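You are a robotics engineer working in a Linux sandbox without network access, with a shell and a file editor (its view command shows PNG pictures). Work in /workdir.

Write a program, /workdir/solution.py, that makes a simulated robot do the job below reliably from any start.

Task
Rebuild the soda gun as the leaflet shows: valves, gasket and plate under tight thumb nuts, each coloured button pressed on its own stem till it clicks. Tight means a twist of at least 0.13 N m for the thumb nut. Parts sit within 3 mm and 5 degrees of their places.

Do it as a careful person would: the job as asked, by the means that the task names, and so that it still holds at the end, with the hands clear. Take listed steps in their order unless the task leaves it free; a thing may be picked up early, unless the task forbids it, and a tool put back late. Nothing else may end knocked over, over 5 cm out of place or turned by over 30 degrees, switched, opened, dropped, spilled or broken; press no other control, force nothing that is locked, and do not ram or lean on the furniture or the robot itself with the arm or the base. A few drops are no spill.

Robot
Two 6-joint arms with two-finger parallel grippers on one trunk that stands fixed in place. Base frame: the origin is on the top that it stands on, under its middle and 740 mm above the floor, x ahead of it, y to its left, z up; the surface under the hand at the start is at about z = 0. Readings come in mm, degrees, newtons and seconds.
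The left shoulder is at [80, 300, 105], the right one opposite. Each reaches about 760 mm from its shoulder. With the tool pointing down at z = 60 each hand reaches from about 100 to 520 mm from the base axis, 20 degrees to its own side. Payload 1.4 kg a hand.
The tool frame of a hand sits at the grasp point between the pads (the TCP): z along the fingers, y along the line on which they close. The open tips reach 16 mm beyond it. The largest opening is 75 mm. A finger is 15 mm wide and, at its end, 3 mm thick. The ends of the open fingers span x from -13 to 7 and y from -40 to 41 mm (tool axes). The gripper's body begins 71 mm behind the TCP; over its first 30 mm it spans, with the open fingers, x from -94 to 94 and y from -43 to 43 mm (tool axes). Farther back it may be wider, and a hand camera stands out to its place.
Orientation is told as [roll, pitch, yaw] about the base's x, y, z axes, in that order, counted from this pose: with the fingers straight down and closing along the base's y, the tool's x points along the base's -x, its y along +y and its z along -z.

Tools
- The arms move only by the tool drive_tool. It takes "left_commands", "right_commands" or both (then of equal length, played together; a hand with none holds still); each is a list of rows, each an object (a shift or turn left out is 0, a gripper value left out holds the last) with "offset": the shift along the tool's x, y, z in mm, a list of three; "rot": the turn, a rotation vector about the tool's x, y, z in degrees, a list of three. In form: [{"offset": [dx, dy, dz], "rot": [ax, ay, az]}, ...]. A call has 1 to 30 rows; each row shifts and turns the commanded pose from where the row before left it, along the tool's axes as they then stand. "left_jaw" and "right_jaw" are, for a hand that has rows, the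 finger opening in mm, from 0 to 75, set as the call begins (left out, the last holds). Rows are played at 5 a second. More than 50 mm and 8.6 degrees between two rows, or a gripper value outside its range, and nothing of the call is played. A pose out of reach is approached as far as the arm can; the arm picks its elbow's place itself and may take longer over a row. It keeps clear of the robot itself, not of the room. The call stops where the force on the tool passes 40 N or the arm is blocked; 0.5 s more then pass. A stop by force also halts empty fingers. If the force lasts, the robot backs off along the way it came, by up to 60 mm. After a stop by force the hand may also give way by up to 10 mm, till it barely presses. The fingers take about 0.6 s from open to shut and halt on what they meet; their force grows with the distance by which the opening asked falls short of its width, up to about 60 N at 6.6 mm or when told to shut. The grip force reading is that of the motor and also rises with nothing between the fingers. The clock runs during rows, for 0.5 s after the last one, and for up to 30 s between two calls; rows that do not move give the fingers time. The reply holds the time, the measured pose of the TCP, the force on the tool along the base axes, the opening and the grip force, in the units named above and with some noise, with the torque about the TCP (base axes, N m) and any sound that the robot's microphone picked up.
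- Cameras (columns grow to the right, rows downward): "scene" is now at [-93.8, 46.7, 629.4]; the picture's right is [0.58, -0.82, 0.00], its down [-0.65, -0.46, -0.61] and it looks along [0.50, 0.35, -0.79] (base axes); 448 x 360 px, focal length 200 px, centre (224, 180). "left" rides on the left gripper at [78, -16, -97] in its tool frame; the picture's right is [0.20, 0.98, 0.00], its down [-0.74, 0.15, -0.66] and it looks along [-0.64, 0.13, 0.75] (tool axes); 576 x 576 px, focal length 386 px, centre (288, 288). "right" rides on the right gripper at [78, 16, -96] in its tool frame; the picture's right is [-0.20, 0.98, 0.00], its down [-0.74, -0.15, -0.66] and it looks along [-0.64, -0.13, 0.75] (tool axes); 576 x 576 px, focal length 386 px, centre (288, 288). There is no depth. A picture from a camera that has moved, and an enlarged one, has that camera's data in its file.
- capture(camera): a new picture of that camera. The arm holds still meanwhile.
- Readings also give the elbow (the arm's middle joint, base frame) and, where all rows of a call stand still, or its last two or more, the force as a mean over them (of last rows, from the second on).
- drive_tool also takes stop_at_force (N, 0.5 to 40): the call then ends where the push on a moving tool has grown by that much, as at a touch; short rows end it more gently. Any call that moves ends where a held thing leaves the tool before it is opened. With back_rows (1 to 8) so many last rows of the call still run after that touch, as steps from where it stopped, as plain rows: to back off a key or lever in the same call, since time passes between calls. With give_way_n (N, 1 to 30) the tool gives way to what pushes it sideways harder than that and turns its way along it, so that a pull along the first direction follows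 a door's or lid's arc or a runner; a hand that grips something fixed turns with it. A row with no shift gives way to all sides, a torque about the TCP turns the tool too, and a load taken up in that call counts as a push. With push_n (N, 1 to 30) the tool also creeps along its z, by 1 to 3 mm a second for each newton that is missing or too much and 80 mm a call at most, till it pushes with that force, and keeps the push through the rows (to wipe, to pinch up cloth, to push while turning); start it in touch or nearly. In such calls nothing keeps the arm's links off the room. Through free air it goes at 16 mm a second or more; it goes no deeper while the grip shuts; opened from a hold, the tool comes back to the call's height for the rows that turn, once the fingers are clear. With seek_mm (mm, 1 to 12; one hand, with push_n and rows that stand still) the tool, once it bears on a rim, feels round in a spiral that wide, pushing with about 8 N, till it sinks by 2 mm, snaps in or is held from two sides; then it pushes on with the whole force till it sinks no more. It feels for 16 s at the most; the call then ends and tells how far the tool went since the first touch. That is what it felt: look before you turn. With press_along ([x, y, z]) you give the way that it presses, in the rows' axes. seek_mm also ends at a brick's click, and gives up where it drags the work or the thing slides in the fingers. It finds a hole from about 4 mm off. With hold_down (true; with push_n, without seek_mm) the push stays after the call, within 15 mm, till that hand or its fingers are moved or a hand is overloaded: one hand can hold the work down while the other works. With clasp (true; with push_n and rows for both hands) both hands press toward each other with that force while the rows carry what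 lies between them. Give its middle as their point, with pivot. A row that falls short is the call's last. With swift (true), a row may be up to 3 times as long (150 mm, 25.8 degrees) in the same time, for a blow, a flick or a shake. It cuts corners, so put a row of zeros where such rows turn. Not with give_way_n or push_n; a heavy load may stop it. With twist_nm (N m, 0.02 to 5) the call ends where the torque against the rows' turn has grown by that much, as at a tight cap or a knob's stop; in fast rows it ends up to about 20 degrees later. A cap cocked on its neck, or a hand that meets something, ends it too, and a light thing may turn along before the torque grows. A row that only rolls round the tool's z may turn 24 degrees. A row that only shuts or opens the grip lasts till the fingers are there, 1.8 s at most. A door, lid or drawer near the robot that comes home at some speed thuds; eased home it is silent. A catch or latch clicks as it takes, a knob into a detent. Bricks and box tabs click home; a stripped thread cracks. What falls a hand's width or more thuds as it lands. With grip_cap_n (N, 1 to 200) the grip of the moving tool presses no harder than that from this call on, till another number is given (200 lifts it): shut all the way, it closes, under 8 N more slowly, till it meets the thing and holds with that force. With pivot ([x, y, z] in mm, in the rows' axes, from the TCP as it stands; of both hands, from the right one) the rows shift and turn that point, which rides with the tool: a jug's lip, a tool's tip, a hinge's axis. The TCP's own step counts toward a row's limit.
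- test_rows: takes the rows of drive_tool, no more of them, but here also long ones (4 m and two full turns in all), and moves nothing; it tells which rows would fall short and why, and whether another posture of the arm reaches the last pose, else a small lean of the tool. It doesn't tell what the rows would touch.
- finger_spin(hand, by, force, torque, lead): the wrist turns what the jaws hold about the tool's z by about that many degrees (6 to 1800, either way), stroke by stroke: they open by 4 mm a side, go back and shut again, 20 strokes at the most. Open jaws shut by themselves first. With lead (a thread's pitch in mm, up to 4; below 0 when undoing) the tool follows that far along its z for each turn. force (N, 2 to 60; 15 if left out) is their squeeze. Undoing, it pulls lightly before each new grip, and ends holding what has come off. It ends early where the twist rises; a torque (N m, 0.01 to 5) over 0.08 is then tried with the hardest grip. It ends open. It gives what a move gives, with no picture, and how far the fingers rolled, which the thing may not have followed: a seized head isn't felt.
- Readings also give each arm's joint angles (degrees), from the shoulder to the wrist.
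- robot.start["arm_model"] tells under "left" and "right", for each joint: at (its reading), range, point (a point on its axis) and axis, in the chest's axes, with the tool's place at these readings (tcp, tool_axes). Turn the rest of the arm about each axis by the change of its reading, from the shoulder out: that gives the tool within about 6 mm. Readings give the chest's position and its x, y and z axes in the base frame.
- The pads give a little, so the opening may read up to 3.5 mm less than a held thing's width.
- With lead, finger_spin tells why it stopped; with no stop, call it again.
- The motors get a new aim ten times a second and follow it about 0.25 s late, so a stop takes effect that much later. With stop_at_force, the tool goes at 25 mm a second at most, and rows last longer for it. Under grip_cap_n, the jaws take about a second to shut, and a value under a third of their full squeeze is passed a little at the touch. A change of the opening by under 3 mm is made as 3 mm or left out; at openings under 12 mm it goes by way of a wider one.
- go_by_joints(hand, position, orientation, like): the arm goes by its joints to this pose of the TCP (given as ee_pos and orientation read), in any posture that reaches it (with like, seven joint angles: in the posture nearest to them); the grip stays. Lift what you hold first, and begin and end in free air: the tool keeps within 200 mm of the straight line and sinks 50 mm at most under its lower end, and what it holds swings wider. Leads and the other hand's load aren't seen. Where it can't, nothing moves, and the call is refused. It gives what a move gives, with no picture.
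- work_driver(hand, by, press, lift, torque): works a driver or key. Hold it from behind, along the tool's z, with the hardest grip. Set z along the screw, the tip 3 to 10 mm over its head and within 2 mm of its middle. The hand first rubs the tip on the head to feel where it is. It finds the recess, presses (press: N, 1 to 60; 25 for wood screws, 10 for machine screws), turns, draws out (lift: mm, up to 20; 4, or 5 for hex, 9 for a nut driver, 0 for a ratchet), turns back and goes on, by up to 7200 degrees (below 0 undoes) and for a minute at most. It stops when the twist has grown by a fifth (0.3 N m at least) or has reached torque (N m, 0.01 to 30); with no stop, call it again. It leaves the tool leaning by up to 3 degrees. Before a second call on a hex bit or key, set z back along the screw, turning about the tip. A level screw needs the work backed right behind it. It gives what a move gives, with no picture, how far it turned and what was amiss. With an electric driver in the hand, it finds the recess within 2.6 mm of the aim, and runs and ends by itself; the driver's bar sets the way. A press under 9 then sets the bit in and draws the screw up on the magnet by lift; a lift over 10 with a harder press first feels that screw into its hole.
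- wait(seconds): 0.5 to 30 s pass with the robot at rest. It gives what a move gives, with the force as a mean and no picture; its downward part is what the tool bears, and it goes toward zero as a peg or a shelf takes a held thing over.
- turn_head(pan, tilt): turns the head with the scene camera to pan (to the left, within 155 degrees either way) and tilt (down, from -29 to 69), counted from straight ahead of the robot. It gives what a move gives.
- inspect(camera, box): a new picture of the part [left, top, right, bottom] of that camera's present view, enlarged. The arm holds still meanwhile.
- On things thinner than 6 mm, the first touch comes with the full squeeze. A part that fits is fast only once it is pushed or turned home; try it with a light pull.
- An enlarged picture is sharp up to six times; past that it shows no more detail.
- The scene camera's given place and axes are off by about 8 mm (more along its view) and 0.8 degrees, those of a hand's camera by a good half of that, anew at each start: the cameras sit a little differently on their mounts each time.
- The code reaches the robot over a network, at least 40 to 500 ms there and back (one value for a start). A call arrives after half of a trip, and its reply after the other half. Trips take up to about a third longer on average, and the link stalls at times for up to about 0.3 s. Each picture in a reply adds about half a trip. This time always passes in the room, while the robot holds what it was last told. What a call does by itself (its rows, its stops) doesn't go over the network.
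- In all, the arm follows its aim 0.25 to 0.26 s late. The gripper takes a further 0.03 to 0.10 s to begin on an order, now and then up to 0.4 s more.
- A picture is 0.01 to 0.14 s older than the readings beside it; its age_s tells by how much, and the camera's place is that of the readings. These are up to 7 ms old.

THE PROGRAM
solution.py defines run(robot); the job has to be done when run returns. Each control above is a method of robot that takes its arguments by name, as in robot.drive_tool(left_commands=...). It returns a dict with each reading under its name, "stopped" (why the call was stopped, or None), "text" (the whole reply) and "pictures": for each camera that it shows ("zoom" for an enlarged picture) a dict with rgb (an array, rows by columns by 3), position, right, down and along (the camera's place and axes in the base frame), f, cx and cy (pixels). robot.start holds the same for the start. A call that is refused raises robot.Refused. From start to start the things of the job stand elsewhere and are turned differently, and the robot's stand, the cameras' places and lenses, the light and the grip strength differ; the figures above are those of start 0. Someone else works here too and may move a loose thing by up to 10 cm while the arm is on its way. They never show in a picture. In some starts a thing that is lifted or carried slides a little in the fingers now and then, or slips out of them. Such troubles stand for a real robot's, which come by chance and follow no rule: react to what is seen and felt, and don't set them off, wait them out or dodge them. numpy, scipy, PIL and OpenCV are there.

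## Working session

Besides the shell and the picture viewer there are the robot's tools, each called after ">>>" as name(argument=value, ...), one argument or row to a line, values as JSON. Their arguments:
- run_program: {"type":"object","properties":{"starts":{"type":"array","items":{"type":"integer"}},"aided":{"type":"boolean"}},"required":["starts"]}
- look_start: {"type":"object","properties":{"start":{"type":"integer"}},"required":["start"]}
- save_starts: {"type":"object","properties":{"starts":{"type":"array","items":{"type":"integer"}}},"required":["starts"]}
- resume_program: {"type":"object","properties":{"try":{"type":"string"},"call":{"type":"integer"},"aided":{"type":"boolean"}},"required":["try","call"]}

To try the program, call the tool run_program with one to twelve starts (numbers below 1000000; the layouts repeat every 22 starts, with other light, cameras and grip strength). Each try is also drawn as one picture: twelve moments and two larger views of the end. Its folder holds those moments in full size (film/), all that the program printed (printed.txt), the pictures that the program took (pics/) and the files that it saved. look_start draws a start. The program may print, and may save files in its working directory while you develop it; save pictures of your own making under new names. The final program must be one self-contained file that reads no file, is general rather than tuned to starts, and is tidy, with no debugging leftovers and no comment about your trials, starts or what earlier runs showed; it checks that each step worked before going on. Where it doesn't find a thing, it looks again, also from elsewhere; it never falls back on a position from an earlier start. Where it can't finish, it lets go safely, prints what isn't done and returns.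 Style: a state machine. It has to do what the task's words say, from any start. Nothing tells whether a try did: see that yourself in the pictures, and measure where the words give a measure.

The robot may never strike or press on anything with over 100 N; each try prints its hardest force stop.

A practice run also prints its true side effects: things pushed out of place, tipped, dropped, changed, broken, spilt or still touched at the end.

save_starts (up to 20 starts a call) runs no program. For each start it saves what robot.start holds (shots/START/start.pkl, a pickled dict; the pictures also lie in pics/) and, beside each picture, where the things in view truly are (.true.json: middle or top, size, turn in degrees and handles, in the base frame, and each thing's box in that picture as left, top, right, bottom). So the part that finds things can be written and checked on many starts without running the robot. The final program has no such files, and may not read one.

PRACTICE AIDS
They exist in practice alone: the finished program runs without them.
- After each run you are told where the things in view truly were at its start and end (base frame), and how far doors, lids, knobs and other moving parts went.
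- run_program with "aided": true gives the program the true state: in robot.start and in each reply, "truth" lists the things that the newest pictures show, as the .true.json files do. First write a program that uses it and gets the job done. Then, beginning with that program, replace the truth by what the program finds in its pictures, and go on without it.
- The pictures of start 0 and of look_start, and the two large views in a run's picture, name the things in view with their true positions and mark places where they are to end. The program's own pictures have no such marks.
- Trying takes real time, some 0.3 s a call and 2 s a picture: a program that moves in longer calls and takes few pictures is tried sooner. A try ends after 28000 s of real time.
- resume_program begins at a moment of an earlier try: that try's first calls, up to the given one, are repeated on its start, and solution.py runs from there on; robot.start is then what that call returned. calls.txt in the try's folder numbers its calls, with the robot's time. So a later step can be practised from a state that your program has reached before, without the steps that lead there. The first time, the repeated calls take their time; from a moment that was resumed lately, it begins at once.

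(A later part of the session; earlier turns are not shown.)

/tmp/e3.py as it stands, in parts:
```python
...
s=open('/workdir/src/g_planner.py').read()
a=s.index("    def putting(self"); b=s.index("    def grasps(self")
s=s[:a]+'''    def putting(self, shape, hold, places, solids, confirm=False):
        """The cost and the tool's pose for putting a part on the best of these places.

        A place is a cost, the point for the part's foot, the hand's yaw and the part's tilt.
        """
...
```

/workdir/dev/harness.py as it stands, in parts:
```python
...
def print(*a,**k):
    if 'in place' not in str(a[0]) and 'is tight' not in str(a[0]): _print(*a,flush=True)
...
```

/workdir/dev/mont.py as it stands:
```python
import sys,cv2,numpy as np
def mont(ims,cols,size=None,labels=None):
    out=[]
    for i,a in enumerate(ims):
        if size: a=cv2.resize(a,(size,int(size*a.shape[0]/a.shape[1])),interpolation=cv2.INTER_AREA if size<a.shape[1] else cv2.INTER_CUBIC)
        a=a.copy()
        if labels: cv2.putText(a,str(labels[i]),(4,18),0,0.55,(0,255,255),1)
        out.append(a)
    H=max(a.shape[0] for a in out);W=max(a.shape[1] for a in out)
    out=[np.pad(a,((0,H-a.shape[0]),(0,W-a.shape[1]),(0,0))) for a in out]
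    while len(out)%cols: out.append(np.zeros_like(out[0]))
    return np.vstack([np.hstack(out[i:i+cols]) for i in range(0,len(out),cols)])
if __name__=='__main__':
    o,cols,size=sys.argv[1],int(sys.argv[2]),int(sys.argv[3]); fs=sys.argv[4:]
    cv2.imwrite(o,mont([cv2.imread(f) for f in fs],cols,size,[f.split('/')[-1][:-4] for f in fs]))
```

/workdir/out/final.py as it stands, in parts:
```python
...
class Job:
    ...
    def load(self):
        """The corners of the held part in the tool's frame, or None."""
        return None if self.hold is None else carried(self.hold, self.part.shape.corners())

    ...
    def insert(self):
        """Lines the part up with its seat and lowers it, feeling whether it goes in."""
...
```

```bash
cd /workdir && export OMP_NUM_THREADS=1; cp solution.py out/final_044.py; rm -rf out/src_044; cp -r src out/src_044; cat dev/endv.py; python3 dev/endv.py 044; ls runs/044_start215
```

```text
import sys,glob,json,cv2,numpy as np
sys.path.insert(0,'/workdir/dev')
from mont import mont
run=sys.argv[1]
ims=[];lab=[]
for d in sorted(glob.glob(f'/workdir/runs/{run}_start*'),key=lambda s:int(s.split('start')[1])):
    fs=sorted(glob.glob(d+'/pics/*_left.png'),key=lambda s:int(s.split('/')[-1].split('_')[0]))
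    zs=sorted(glob.glob(d+'/pics/*_zoom.png'),key=lambda s:int(s.split('/')[-1].split('_')[0]))
    print(d,fs[-1].split('/')[-1],zs[-1].split('/')[-1])
    ims.append(cv2.imread(zs[-1]));lab.append(d.split('start')[1])
cv2.imwrite('/workdir/out/a.png',mont(ims,4,380,lab))
/workdir/runs/044_start212 841_left.png 862_zoom.png
/workdir/runs/044_start213 825_left.png 851_zoom.png
/workdir/runs/044_start214 849_left.png 874_zoom.png
/workdir/runs/044_start215 1248_left.png 1272_zoom.png
/workdir/runs/044_start216 812_left.png 836_zoom.png
/workdir/runs/044_start217 804_left.png 824_zoom.png
/workdir/runs/044_start218 846_left.png 870_zoom.png
/workdir/runs/044_start219 817_left.png 843_zoom.png
/workdir/runs/044_start220 839_left.png 862_zoom.png
/workdir/runs/044_start221 832_left.png 862_zoom.png
/workdir/runs/044_start222 808_left.png 827_zoom.png
/workdir/runs/044_start223 858_left.png 879_zoom.png
calls.txt
film
film.png
pics
printed.txt
solution.py
```

View /workdir/out/a.png

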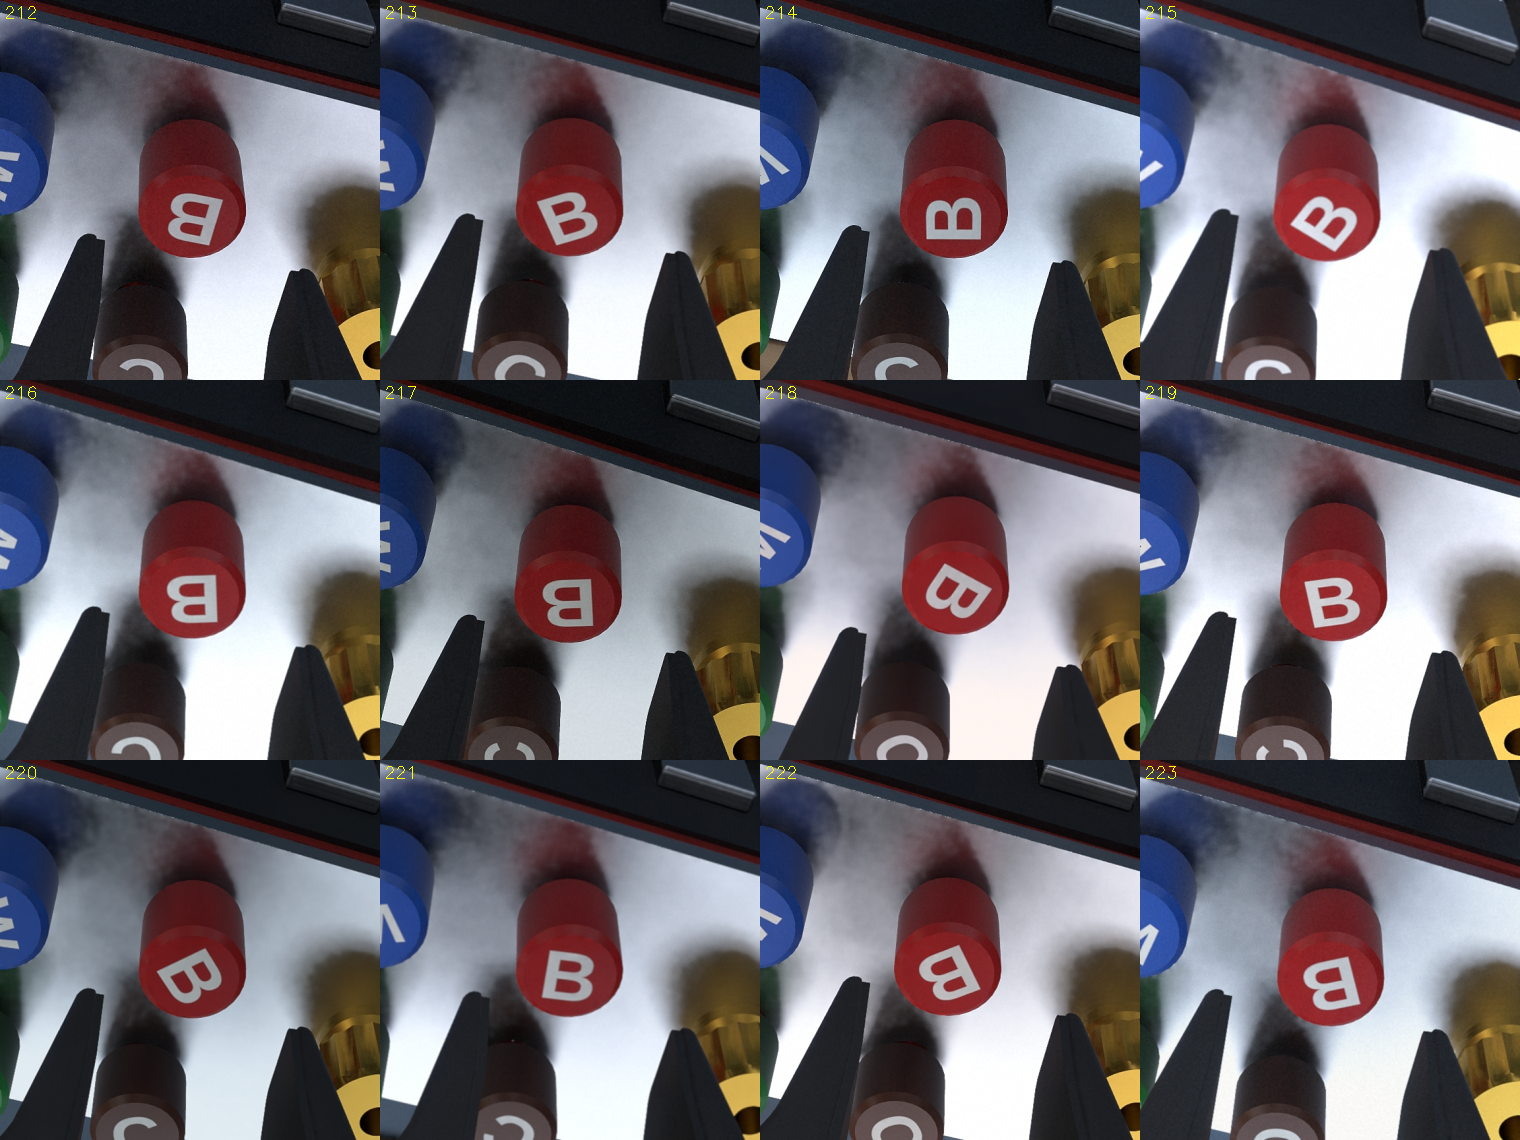

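```bash
cd /workdir && ls runs/044_start215/film; python3 - <<'E'
import cv2,glob
for f in sorted(glob.glob('/workdir/runs/044_start215/film/*'))[-4:]: 
    im=cv2.imread(f); print(f, None if im is None else im.shape)
print(cv2.imread('/workdir/runs/044_start215/film.png').shape)
E
```

```text
00_0s.png
01_53s.png
02_119s.png
03_217s.png
04_340s.png
05_528s.png
06_814s.png
07_1032s.png
08_1270s.png
09_1562s.png
10_2030s.png
11_2465s.png
/workdir/runs/044_start215/film/08_1270s.png (400, 640, 3)
/workdir/runs/044_start215/film/09_1562s.png (400, 640, 3)
/workdir/runs/044_start215/film/10_2030s.png (400, 640, 3)
/workdir/runs/044_start215/film/11_2465s.png (400, 640, 3)
(1000, 1280, 3)
```

View /workdir/runs/044_start215/film.png

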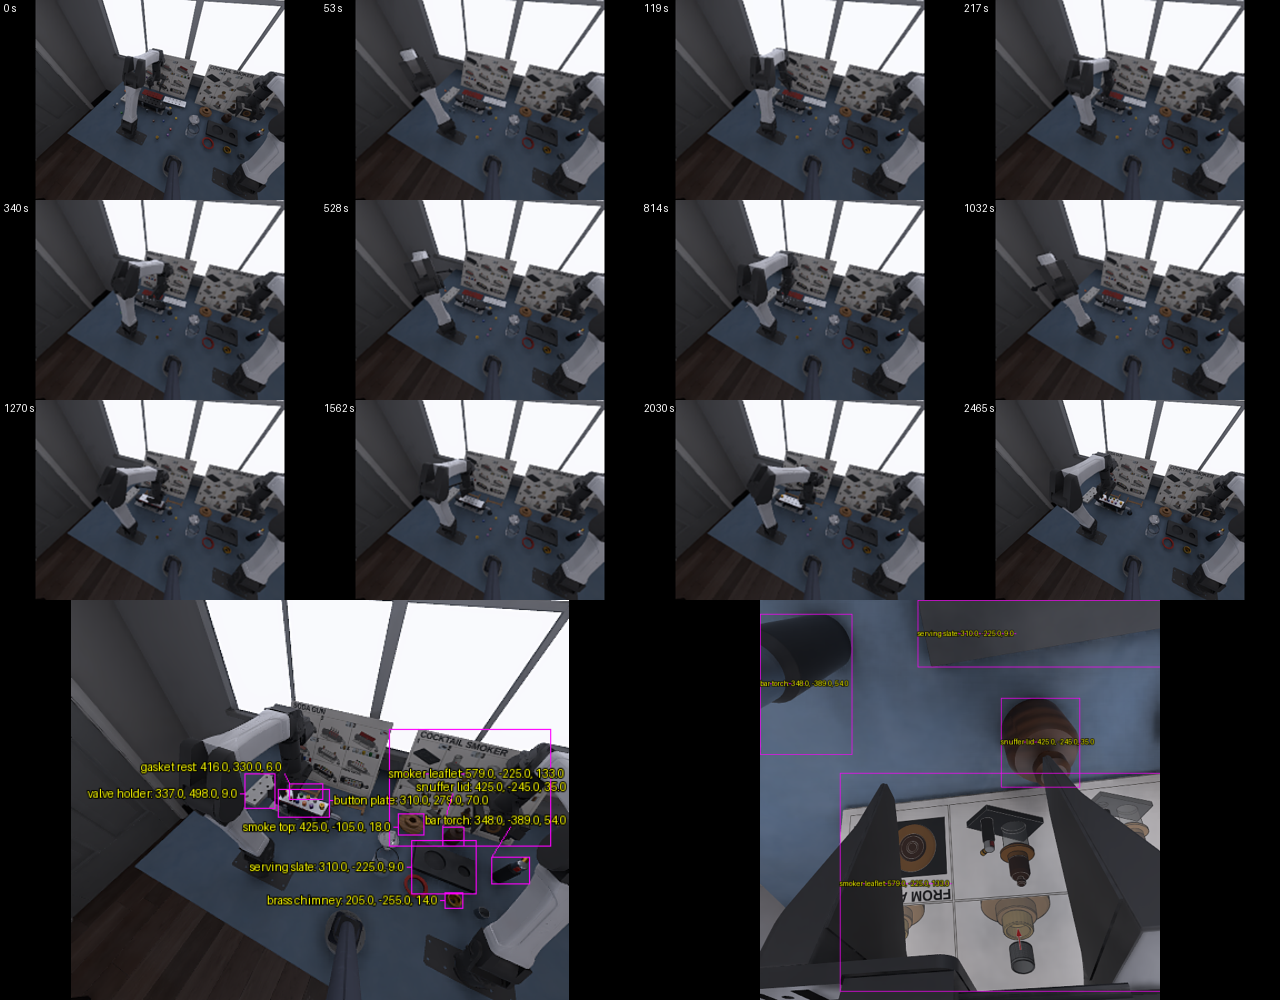

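```bash
cd /workdir && export OMP_NUM_THREADS=1; f=$(ls runs/044_start215/pics/*zoom.json | tail -1); cat $f; echo; cat > dev/endv2.py <<'E'
import sys,glob,json,cv2,numpy as np
sys.path.insert(0,'/workdir/dev')
from mont import mont
run=sys.argv[1]; ims=[];lab=[]
for d in sorted(glob.glob(f'/workdir/runs/{run}_start*'),key=lambda s:int(s.split('start')[1])):
    n=int(d.split('start')[1]); gx=310 if n%22 in(17,19) else 360
    for z in sorted(glob.glob(d+'/pics/*_zoom.png'),key=lambda s:-int(s.split('/')[-1].split('_')[0])):
        j=json.load(open(z[:-3]+'json')); im=cv2.imread(z); h,w=im.shape[:2]
        r=np.array(j['along'])+np.array(j['right'])*(w/2-j['cx'])/j['f']+np.array(j['down'])*(h/2-j['cy'])/j['f']
        p=np.array(j['position']); q=p+r*(85-p[2])/r[2]
        if abs(q[1]-262)<12 and abs(q[0]-gx+15)<22: ims.append(im); lab.append(str(n)); break
cv2.imwrite('/workdir/out/a.png',mont(ims,4,380,lab))
E
python3 dev/endv2.py 044
```

```text
{"position": [199.6, 230.0, 184.1], "right": [0.2595, 0.9653, -0.0296], "down": [0.3695, -0.071, 0.9266], "along": [0.8923, -0.2514, -0.3751], "f": 1379.9, "cx": 275.5, "cy": 669.0, "age_s": 0.114}
```

View /workdir/out/a.png

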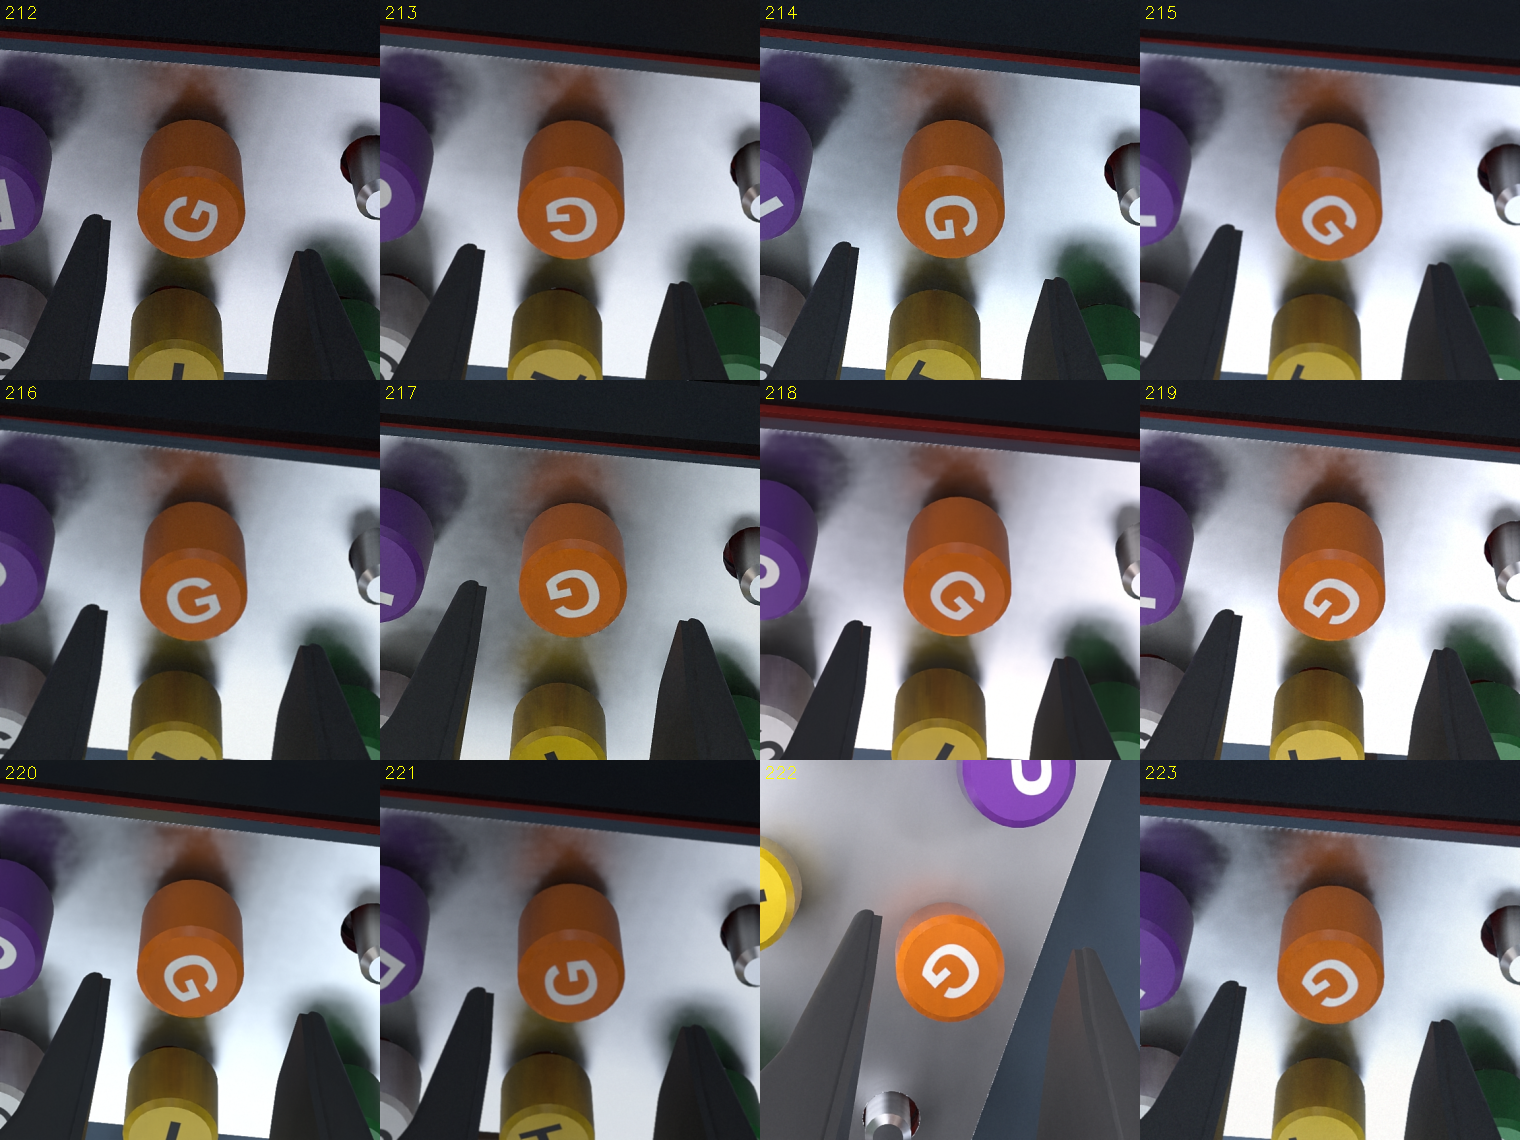

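```bash
cd /workdir && export OMP_NUM_THREADS=1; python3 - <<'E'
import glob,json,numpy as np,re
d='/workdir/runs/044_start215'
calls=[l.split() for l in open(d+'/calls.txt')]
seq=[(int(c[0]),float(c[1]),c[3]) for c in calls if len(c)>3]
looks=[c for c in seq if c[2] in('capture','inspect')]
pics=sorted([f for f in glob.glob(d+'/pics/*.png') if not f.split('/')[-1].startswith('000_')],key=lambda s:int(s.split('/')[-1].split('_')[0]))
print(len(looks),len(pics))
import cv2
prev=None
for (n,t,k),f in zip(looks,pics):
    if 1380<t<2000:
        j=json.load(open(f[:-3]+'json')); 
        r=np.array(j['along'])+np.array(j['right'])*(288-j['cx'])/j['f']+np.array(j['down'])*(288-j['cy'])/j['f']
        p=np.array(j['position']); q=p+r*(10-p[2])/r[2]
        between=''.join(c[2][0] for c in seq if prev and prev<c[0]<n)
        print(between if len(between)<70 else between[:30]+'..%d..'%len(between)+between[-30:],n,t,f.split('/')[-1],p.round(),q.round() if k=='inspect' else '')
    prev=n
E
```

```text
291 291
dddddddddddddddddddddddddddddd..86..dddddddddddddddddddddddddddddd 705 1589.6 767_zoom.png [225. 345. 214.] [363. 369.  10.]
ttd 709 1596.6 771_left.png [ 49. 186. 165.] 
 710 1597.2 772_zoom.png [ 49. 187. 164.] [ 99. 114.  10.]
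d 712 1600.1 774_left.png [ 69. 194. 228.] 
 713 1601.6 775_zoom.png [ 69. 194. 228.] [12. 78. 10.]
ttttttttttttttttttd 733 1618.0 795_left.png [-73.  88. 173.] 
 734 1618.7 796_zoom.png [-73.  88. 172.] [ 7. 70. 10.]
ddddddtttttttttttttttd 757 1638.8 819_left.png [-75.  70. 172.] 
 758 1639.5 820_zoom.png [-75.  70. 172.] [ 7. 69. 10.]
dddddddttttttttttttttd 781 1661.0 844_left.png [-70.  50. 179.] 
 782 1661.7 845_zoom.png [-70.  50. 179.] [ 6. 70. 10.]
dddddddddddddd 797 1709.5 860_left.png [-70. 100. 238.] 
 798 1710.5 861_zoom.png [-70. 100. 238.] [ 7. 64. 10.]
ttttttttttttttttttttdttttttttttttttd 835 1740.5 899_left.png [-69.  56. 176.] 
 836 1741.2 900_zoom.png [-69.  56. 176.] [ 6. 70. 10.]
ddddttttttttd 850 1754.8 914_left.png [-71.  52. 178.] 
 851 1755.4 915_zoom.png [-71.  52. 178.] [ 6. 69. 10.]
dddddddddddd 864 1799.8 928_left.png [-70. 100. 239.] 
 865 1800.8 929_zoom.png [-70. 100. 239.] [ 8. 65. 10.]
ttttttttttttttd 881 1813.9 945_left.png [-13. 193. 129.] 
 882 1814.5 946_zoom.png [-13. 193. 129.] [ 5. 56. 10.]
ddddddtd 891 1832.3 956_zoom.png [198. 228. 180.] [507. 136.  10.]
 892 1833.2 957_zoom.png [198. 228. 180.] [423. 169.  10.]
ddddddddddd 904 1852.2 969_zoom.png [200. 230. 184.] [418. 168.  10.]
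```

```bash
cd /workdir && python3 - <<'E'
import sys,cv2; sys.path.insert(0,'/workdir/dev')
from mont import mont
d='/workdir/runs/044_start215/pics/'
fs=['771_left','774_left','795_left','844_left','860_left','945_left']
cv2.imwrite('/workdir/out/a.png',mont([cv2.imread(d+f+'.png') for f in fs],3,480,fs))
E
sed -n 733,760p runs/044_start215/calls.txt | tr '\n' ';'; ls dev/p*.py dev/u*.py; head -50 dev/p3.py
```

```text
733 1618.0 s capture;734 1618.7 s inspect;735 1620.9 s drive_tool;736 1622.2 s drive_tool;737 1623.2 s drive_tool;738 1624.7 s drive_tool;739 1626.1 s drive_tool;740 1628.3 s drive_tool;741 1628.8 s test_rows;742 1629.5 s test_rows;743 1629.9 s test_rows;744 1630.4 s test_rows;745 1630.9 s test_rows;746 1631.4 s test_rows;747 1631.9 s test_rows;748 1632.3 s test_rows;749 1632.8 s test_rows;750 1633.2 s test_rows;751 1633.6 s test_rows;752 1634.1 s test_rows;753 1634.7 s test_rows;754 1635.1 s test_rows;755 1635.5 s test_rows;756 1638.4 s drive_tool;757 1638.8 s capture;758 1639.5 s inspect;759 1641.6 s drive_tool;760 1642.9 s drive_tool;dev/p1.py
dev/p2.py
dev/p3.py
dev/u1.py
dev/u2.py
dev/u3.py
dev/u4.py
dev/u5.py
dev/u6.py
dev/u7.py
from data import *
D,arm,V=load('runs/018_start0');W={v.call:v for v in V}
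for c in (272,289,291,319,326,328):
    v=W[c];E=Edges(v);p0=v.items[0][1];o=[]
    for r in (3.9,4.0,4.1,4.2,4.3,4.4,4.5,4.6):
        pat=Pattern([(replace(HOLE,circles=[(r,0)]),q) for q in BORES]);p,s=E.search(pat,p0,1.5);p,s=E.fit(pat,p,[1,1,1,1,3,1]);o.append(s)
    print(c,np.array(o))
D,arm,V=load('runs/019_start0');v=[v for v in V if v.call==365][0];E=Edges(v);G=D['panels']['gun']
for rt,ch,top in itertools.product((1.3,1.5,1.7),(1.5,2,2.5),(13.5,)):
    S=Shape('stud',[(2.5,0),(2.5,top-ch),(rt,top)],[(2.5,top-ch),(rt,top)],[(2.5,1,top-ch)],1)
    p0=G@frame(None,STUDS[0]+UP*6.5);p,s=E.search(S,p0,2);p,s=E.fit(S,p,[1,1,.1,.1,.1,.1]);print(rt,ch,(p-p0)[:3,3],'%.2f'%s)
for p in RUNS:
    D=pickle.load(open(p+'/data.pkl','rb'));G=inverse(gunframe(D));print(p[9:],*[(n[:3],*(G@D['panels'][n])[:2,3].round().astype(int).tolist(),int(wrapped(bearing((G@D['panels'][n])[:3,0]),180))) for n in('gasket','plate')])
```

View /workdir/out/a.png

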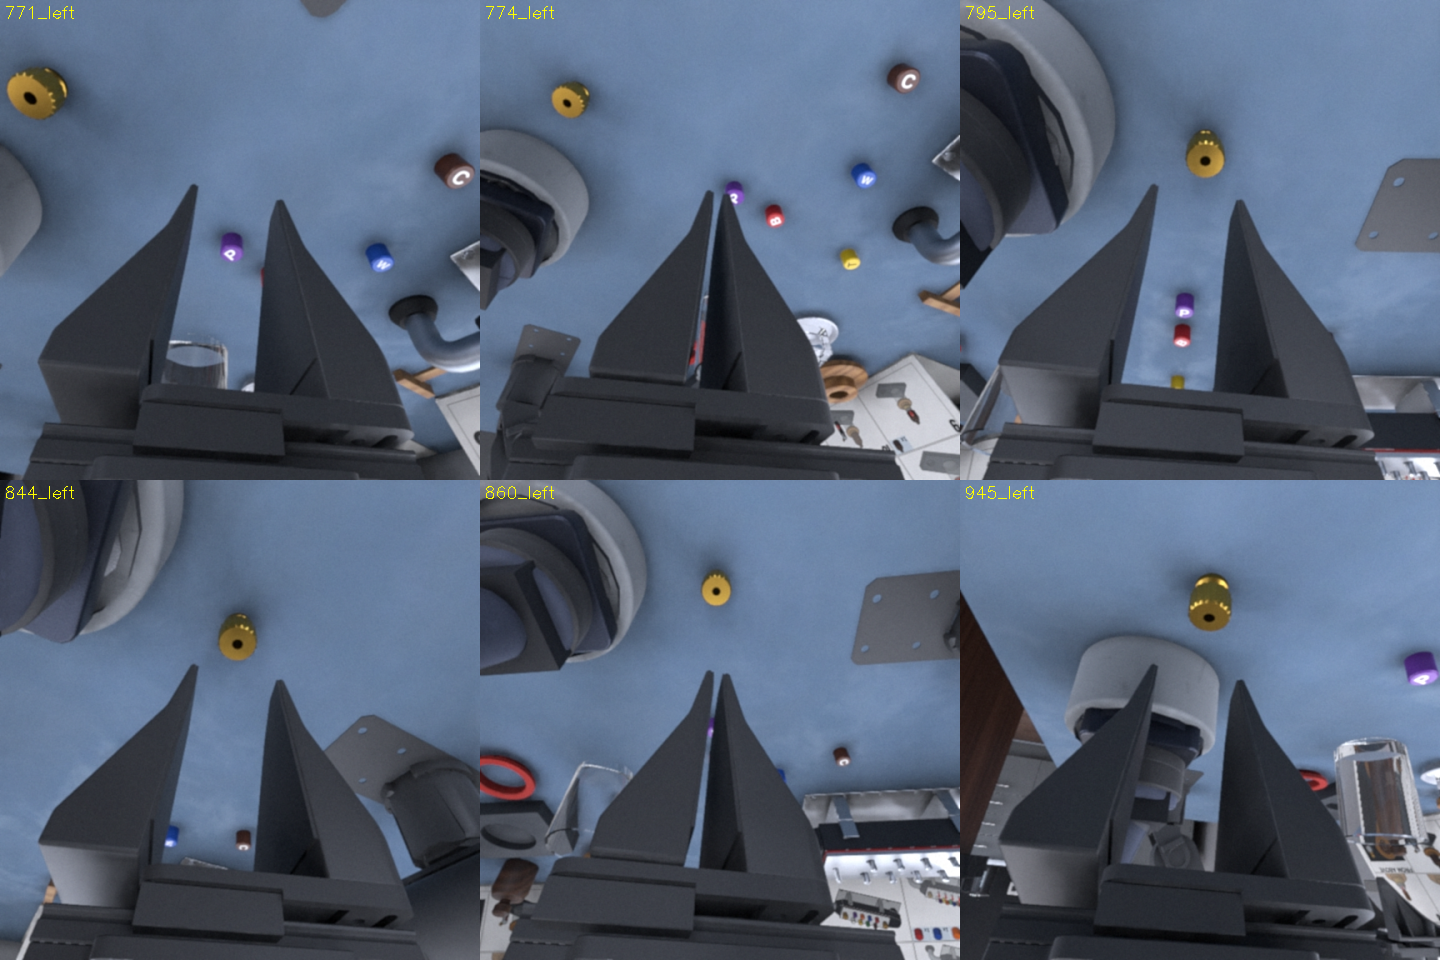

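```bash
cd /workdir && grep -l test_rows dev/*.py; ls -t dev/*.py | head -20; ls runs | grep -E "^03[6-9]"; for f in $(grep -l test_rows dev/x*.py); do echo "== $f"; cat $f; done; echo; cat dev/u4.py dev/u5.py | head -90
```

```text
dev/e3.py
dev/harness.py
dev/lib.py
dev/tr.py
dev/u1.py
dev/x11.py
dev/x2.py
dev/endv2.py
dev/x20.py
dev/harness.py
dev/w3.py
dev/w2.py
dev/w1.py
dev/u7.py
dev/u6.py
dev/u5.py
dev/u4.py
dev/u3.py
dev/u2.py
dev/x11.py
dev/u1.py
dev/endv.py
dev/t40.py
dev/t39.py
dev/t38.py
dev/t37.py
dev/lint.py
036_start21
036_start43
036_start65
036_start87
037_start43
038_start43
039_start0
== dev/x11.py
import re
def run(robot):
    hand=Hand(robot); b=Bench(hand); arm=hand.arm; rng=np.random.default_rng(1); out=[]
    b.travel(b.lookout(*HOME),left_jaw=27)
    def test(pose,back,**k):
        j=arm.solve(pose); jb=arm.solve(back)
        if j is None or jb is None: return None
        if ((j<arm.limits[:,0]+1)|(j>arm.limits[:,1]-1)).any() or ((jb<arm.limits[:,0]+1)|(jb>arm.limits[:,1]-1)).any(): return None
        outw=shifted(back,heading(arm.azimuth(pose[:3,3]))*90+UP*10); jo=arm.solve(outw)
        path=[jj for jj in np.linspace(hand.command,jo,7)]
        poses=[arm.pose(jj) for jj in path]+[back,pose]
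        t=robot.test_rows(left_commands=[row_between(a,c) for a,c in zip(poses,poses[1:])],**k)['text']
        return t
    p=tool_pose(np.array([134,366,12.]),105,8); bk=shifted(p,UP*45)
    for k in ({},dict(left_jaw=4),dict(left_jaw=60)):
        try: print(k,test(p,bk,**k))
        except Exception as e: print(k,'ERR',e)
    for opening in (27,4,50):
        hand.release(opening); hand.release(opening)
        print(hand.opening,test(p,bk))
        n=0
        while n<(900 if opening==27 else 200):
            r=rng.uniform(55,135); az=rng.uniform(-85,85); yaw=rng.uniform(-135,135); pitch=rng.uniform(-30,30); roll=rng.choice([0,0,-10,10,-20,20])
            pose=tool_pose(arm.foot+heading(az)*r+UP*rng.uniform(10,35),az+yaw,pitch)@frame(turn([roll,0,0]))
            j=arm.solve(pose)
            if j is None or not -25<arm.leeway(j)<40: continue
            back=shifted(pose,heading(az)*50+UP*25)
            t=test(pose,back)
            if t is None: continue
            n+=1; out.append((pose,back,hand.opening,t))
    pickle.dump((light(robot.start),out),open('probe.pkl','wb'))
== dev/x2.py
def run(robot):
    hand,b,D=restore(robot,'013_start17');arm=hand.arm;rng=np.random.default_rng(0);out=[]
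    hand.travel(b.lookout(0,250,145,0,0))
    while len(out)<700:
        az=rng.uniform(-70,70);r=rng.uniform(60,130);h=rng.choice([15,30,40,70,100,140])
        g=tool_pose(arm.foot+heading(az)*r+UP*h,az+rng.uniform(-150,150),rng.uniform(-30,35))@frame(turn([rng.uniform(-25,25),0,0]))
        qs=[arm.joints_for(shifted(g,heading(az)*d+UP*d/2)) for d in(120,60,30,0)]
        if any(q is None for q in qs): continue
        rows=hand.rows(qs[:1]);ps=[arm.pose(q) for q in [hand.command]+[r[1] for r in rows]+qs[1:]]
        ss=[inverse(a)@c for a,c in zip(ps,ps[1:])]
        if len(ss)>30: continue
        t=robot.test_rows(left_commands=[{'offset':s[:3,3].tolist(),'rot':turn_of(s[:3,:3]).tolist()} for s in ss])['text']
        out.append((qs[-1],len(ss),t))
    pickle.dump(out,open('guard.pkl','wb'))

from lib import *
from scipy.optimize import least_squares
start,out=pickle.load(open('/workdir/runs/039_start0/probe.pkl','rb'))
arm=Arm(start); D=pickle.load(open('/workdir/out/D.pkl','rb'))
T=[];PT=[];O=[];OK=[];S=[];T0=[];PT0=[]
for pose,back,o,ok,why,s in D:
    p=shifted(pose,unit((back-pose)[:3,3])*s); j=arm.solve(p)
    T.append(p);PT.append(arm.chain(j)[1]);O.append(o);OK.append(ok);S.append(s); T0.append(pose); PT0.append(arm.chain(arm.solve(pose))[1])
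T,PT,O,OK,S,T0,PT0=map(np.array,(T,PT,O,OK,S,T0,PT0))
def seg(p,a,b):
    d=b-a; t=np.clip(np.sum((p-a)*d,-1)/np.sum(d*d,-1),0,1); return length(p-a-t[...,None]*d)
def body(p,PT,v):
    f=arm.foot
    return np.stack([seg(p,PT[:,1:2],PT[:,2:3])-v[0], seg(p,f,f+[0,0,v[1]])-v[2], seg(p,f+[v[3],-v[4],v[5]],f+[v[3],v[4],v[5]])-v[6]],-1)
def report(name,fn,x):
    g=fn(x,T,PT); g0=fn(x,T0,PT0)
    print(name,x.round(1),'boundary rms %.1f'%np.sqrt(np.mean(g[~OK]**2)),'pct',np.percentile(g[~OK],[2,10,50,90,98]).round(1),'ok pct',np.percentile(g[OK],[1,5,10]).round(1),'wrong',np.sum((g0>0)!=OK))
def fit(name,fn,x):
    r=least_squares(lambda y:np.r_[np.where(OK,np.minimum(fn(y,T,PT),0),fn(y,T,PT)),0.02*(y-x)],x,loss='soft_l1',f_scale=2,diff_step=1e-3,max_nfev=40); report(name,fn,r.x); return r.x
SK=np.array([np.resize(hand_points(round(o))[0][::12],(len(hand_points(50)[0][::12]),3)) for o in O]);print(SK.shape)
def skin(x,T,PT): return body(SK@T[:,:3,:3].transpose(0,2,1)+T[:,None,:3,3],PT,x).min((1,2))
report('old',skin,np.array([40,100,62,-100,1,0,1.]))
x=fit('skin',skin,np.array([40,100,62,0,65,25,48.]))
def spheres(x,T,PT):
    F=x[7:7+4*NF].reshape(-1,4); B=x[7+4*NF:].reshape(-1,4)
    c=[np.c_[np.full(len(O),f[0]),s*(f[1]+O/2),np.full(len(O),f[2])] for f in F for s in (-1,1)]+[np.tile(b[:3],(len(O),1)) for b in B]
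    r=np.r_[np.repeat(F[:,3],2),B[:,3]]; c=np.stack(c,1)
    return (body(c@T[:,:3,:3].transpose(0,2,1)+T[:,None,:3,3],PT,x)-r[:,None]).min((1,2))
NF=3
x=fit('sph',spheres,np.r_[x,[0,2,5,10, -12,4,-20,18, -35,8,-45,30],[-65,20,-85,30,-65,-20,-85,30,-10,20,-85,30,-10,-20,-85,30,85,-16,-110,28,-44,0,-150,40,40,-10,-120,20]])
from lib import *
from scipy.optimize import least_squares
start,out=pickle.load(open('/workdir/runs/039_start0/probe.pkl','rb'))
arm=Arm(start); D=pickle.load(open('/workdir/out/D.pkl','rb'))
T=[];PT=[];O=[];OK=[];S=[];T0=[];PT0=[]
for pose,back,o,ok,why,s in D:
    p=shifted(pose,unit((back-pose)[:3,3])*s); j=arm.solve(p)
    T.append(p);PT.append(arm.chain(j)[1]);O.append(o);OK.append(ok);S.append(s); T0.append(pose); PT0.append(arm.chain(arm.solve(pose))[1])
T,PT,O,OK,S,T0,PT0=map(np.array,(T,PT,O,OK,S,T0,PT0))
def seg(p,a,b):
    d=b-a; t=np.clip(np.sum((p-a)*d,-1)/np.sum(d*d,-1),0,1); return length(p-a-t[...,None]*d)
def body(p,PT,v):
    f=arm.foot
    return np.stack([seg(p,PT[:,1:2],PT[:,2:3])-v[0], seg(p,f,f+[0,0,v[1]])-v[2], seg(p,f+[v[3],-v[4],v[5]],f+[v[3],v[4],v[5]])-v[6]],-1)
def report(name,fn,x):
    g=fn(x,T,PT); g0=fn(x,T0,PT0)
    print(name,x.round(1),'boundary rms %.1f'%np.sqrt(np.mean(g[~OK]**2)),'pct',np.percentile(g[~OK],[2,10,50,90,98]).round(1),'ok pct',np.percentile(g[OK],[1,5,10]).round(1),'wrong',np.sum((g0>0)!=OK))
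def fit(name,fn,x):
    r=least_squares(lambda y:np.r_[np.where(OK,np.minimum(fn(y,T,PT),0),fn(y,T,PT)),0.02*(y-x)],x,loss='soft_l1',f_scale=2,diff_step=1e-3,max_nfev=40); report(name,fn,r.x); return r.x
SK=np.array([np.resize(hand_points(round(o))[0][::12],(len(hand_points(50)[0][::12]),3)) for o in O]);print(SK.shape)
def skin(x,T,PT): return body(SK@T[:,:3,:3].transpose(0,2,1)+T[:,None,:3,3],PT,x).min((1,2))
def spheres(x,T,PT):
    F=x[7:7+4*NF].reshape(-1,4); B=x[7+4*NF:].reshape(-1,4)
    c=[np.c_[np.full(len(O),f[0]),s*(f[1]+O/2),np.full(len(O),f[2])] for f in F for s in (-1,1)]+[np.tile(b[:3],(len(O),1)) for b in B]
    r=np.r_[np.repeat(F[:,3],2),B[:,3]]; c=np.stack(c,1)
    return (body(c@T[:,:3,:3].transpose(0,2,1)+T[:,None,:3,3],PT,x)-r[:,None]).min((1,2))

x0=np.array([42,105,35,0,71,41,31.])
NF=2
a=fit('A',spheres,np.r_[x0,[0,0,8,20, -25,0,-40,33],[-75,15,-75,36,-80,-20,-78,35,-6,30,-78,22,-6,-20,-72,28,84,-20,-114,19,-30,0,-147,39,56,-6,-101,13]])
NF=2
b=fit('B',spheres,np.r_[x0,[0,0,8,20, -25,0,-40,33],[-75,0,-78,40,-6,0,-78,36,84,-20,-114,19,-30,0,-147,39]])
NF=3
c=fit('C',spheres,np.r_[x0,[0,0,8,20, -25,0,-40,33,-10,0,-80,25],[-75,0,-78,40,84,-20,-114,19,-30,0,-147,39,56,-6,-101,13]])
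rng=np.random.default_rng(0)
for k in range(3): c=fit('C',spheres,c+rng.normal(0,3,len(c)))
NF=2
for k in range(3): a=fit('A',spheres,a+rng.normal(0,3,len(a)))
```

```bash
cd /workdir && cmp solution.py out/final_044.py && echo same && wc -l solution.py && python3 -m py_compile solution.py && echo compiles && grep -nE "open\(|truth|pickle|imwrite|\.save\(|np\.load|imread" solution.py | head; grep -niE "start [0-9]|trial|earlier run|debug|todo" solution.py | head; ls runs | tail -15
```

```text
same
2190 solution.py
compiles
156:    """The left arm's kinematics, and the errors that lie between its readings and the truth."""
1345:                and self.view.scale(part.middle) > 1.1 and self.in_the_open(part))
1347:    def in_the_open(self, part, share=0.4):
1512:        elif parts[0].score < 0.55 and finder.in_the_open(guess, 0.8):
904:    """How well the picture's edges agree with these normals, for each trial of the last axes."""
041_start63
042_start63
043_start63
044_start212
044_start213
044_start214
044_start215
044_start216
044_start217
044_start218
044_start219
044_start220
044_start221
044_start222
044_start223
```

```bash
cd /workdir && for d in runs/044_start*; do echo "== $d"; tail -n 3 $d/printed.txt; done
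```

```text
== runs/044_start212
The blue button is in place.
The red button is in place.
The soda gun is rebuilt.
== runs/044_start213
The blue button is in place.
The red button is in place.
The soda gun is rebuilt.
== runs/044_start214
The blue button is in place.
The red button is in place.
The soda gun is rebuilt.
== runs/044_start215
The blue button is in place.
The red button is in place.
The soda gun is rebuilt.
== runs/044_start216
The blue button is in place.
The red button is in place.
The soda gun is rebuilt.
== runs/044_start217
The blue button is in place.
The red button is in place.
The soda gun is rebuilt.
== runs/044_start218
The blue button is in place.
The red button is in place.
The soda gun is rebuilt.
== runs/044_start219
The blue button is in place.
The red button is in place.
The soda gun is rebuilt.
== runs/044_start220
The blue button is in place.
The red button is in place.
The soda gun is rebuilt.
== runs/044_start221
The blue button is in place.
The red button is in place.
The soda gun is rebuilt.
== runs/044_start222
The blue button is in place.
The red button is in place.
The soda gun is rebuilt.
== runs/044_start223
The blue button is in place.
The red button is in place.
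The soda gun is rebuilt.
```

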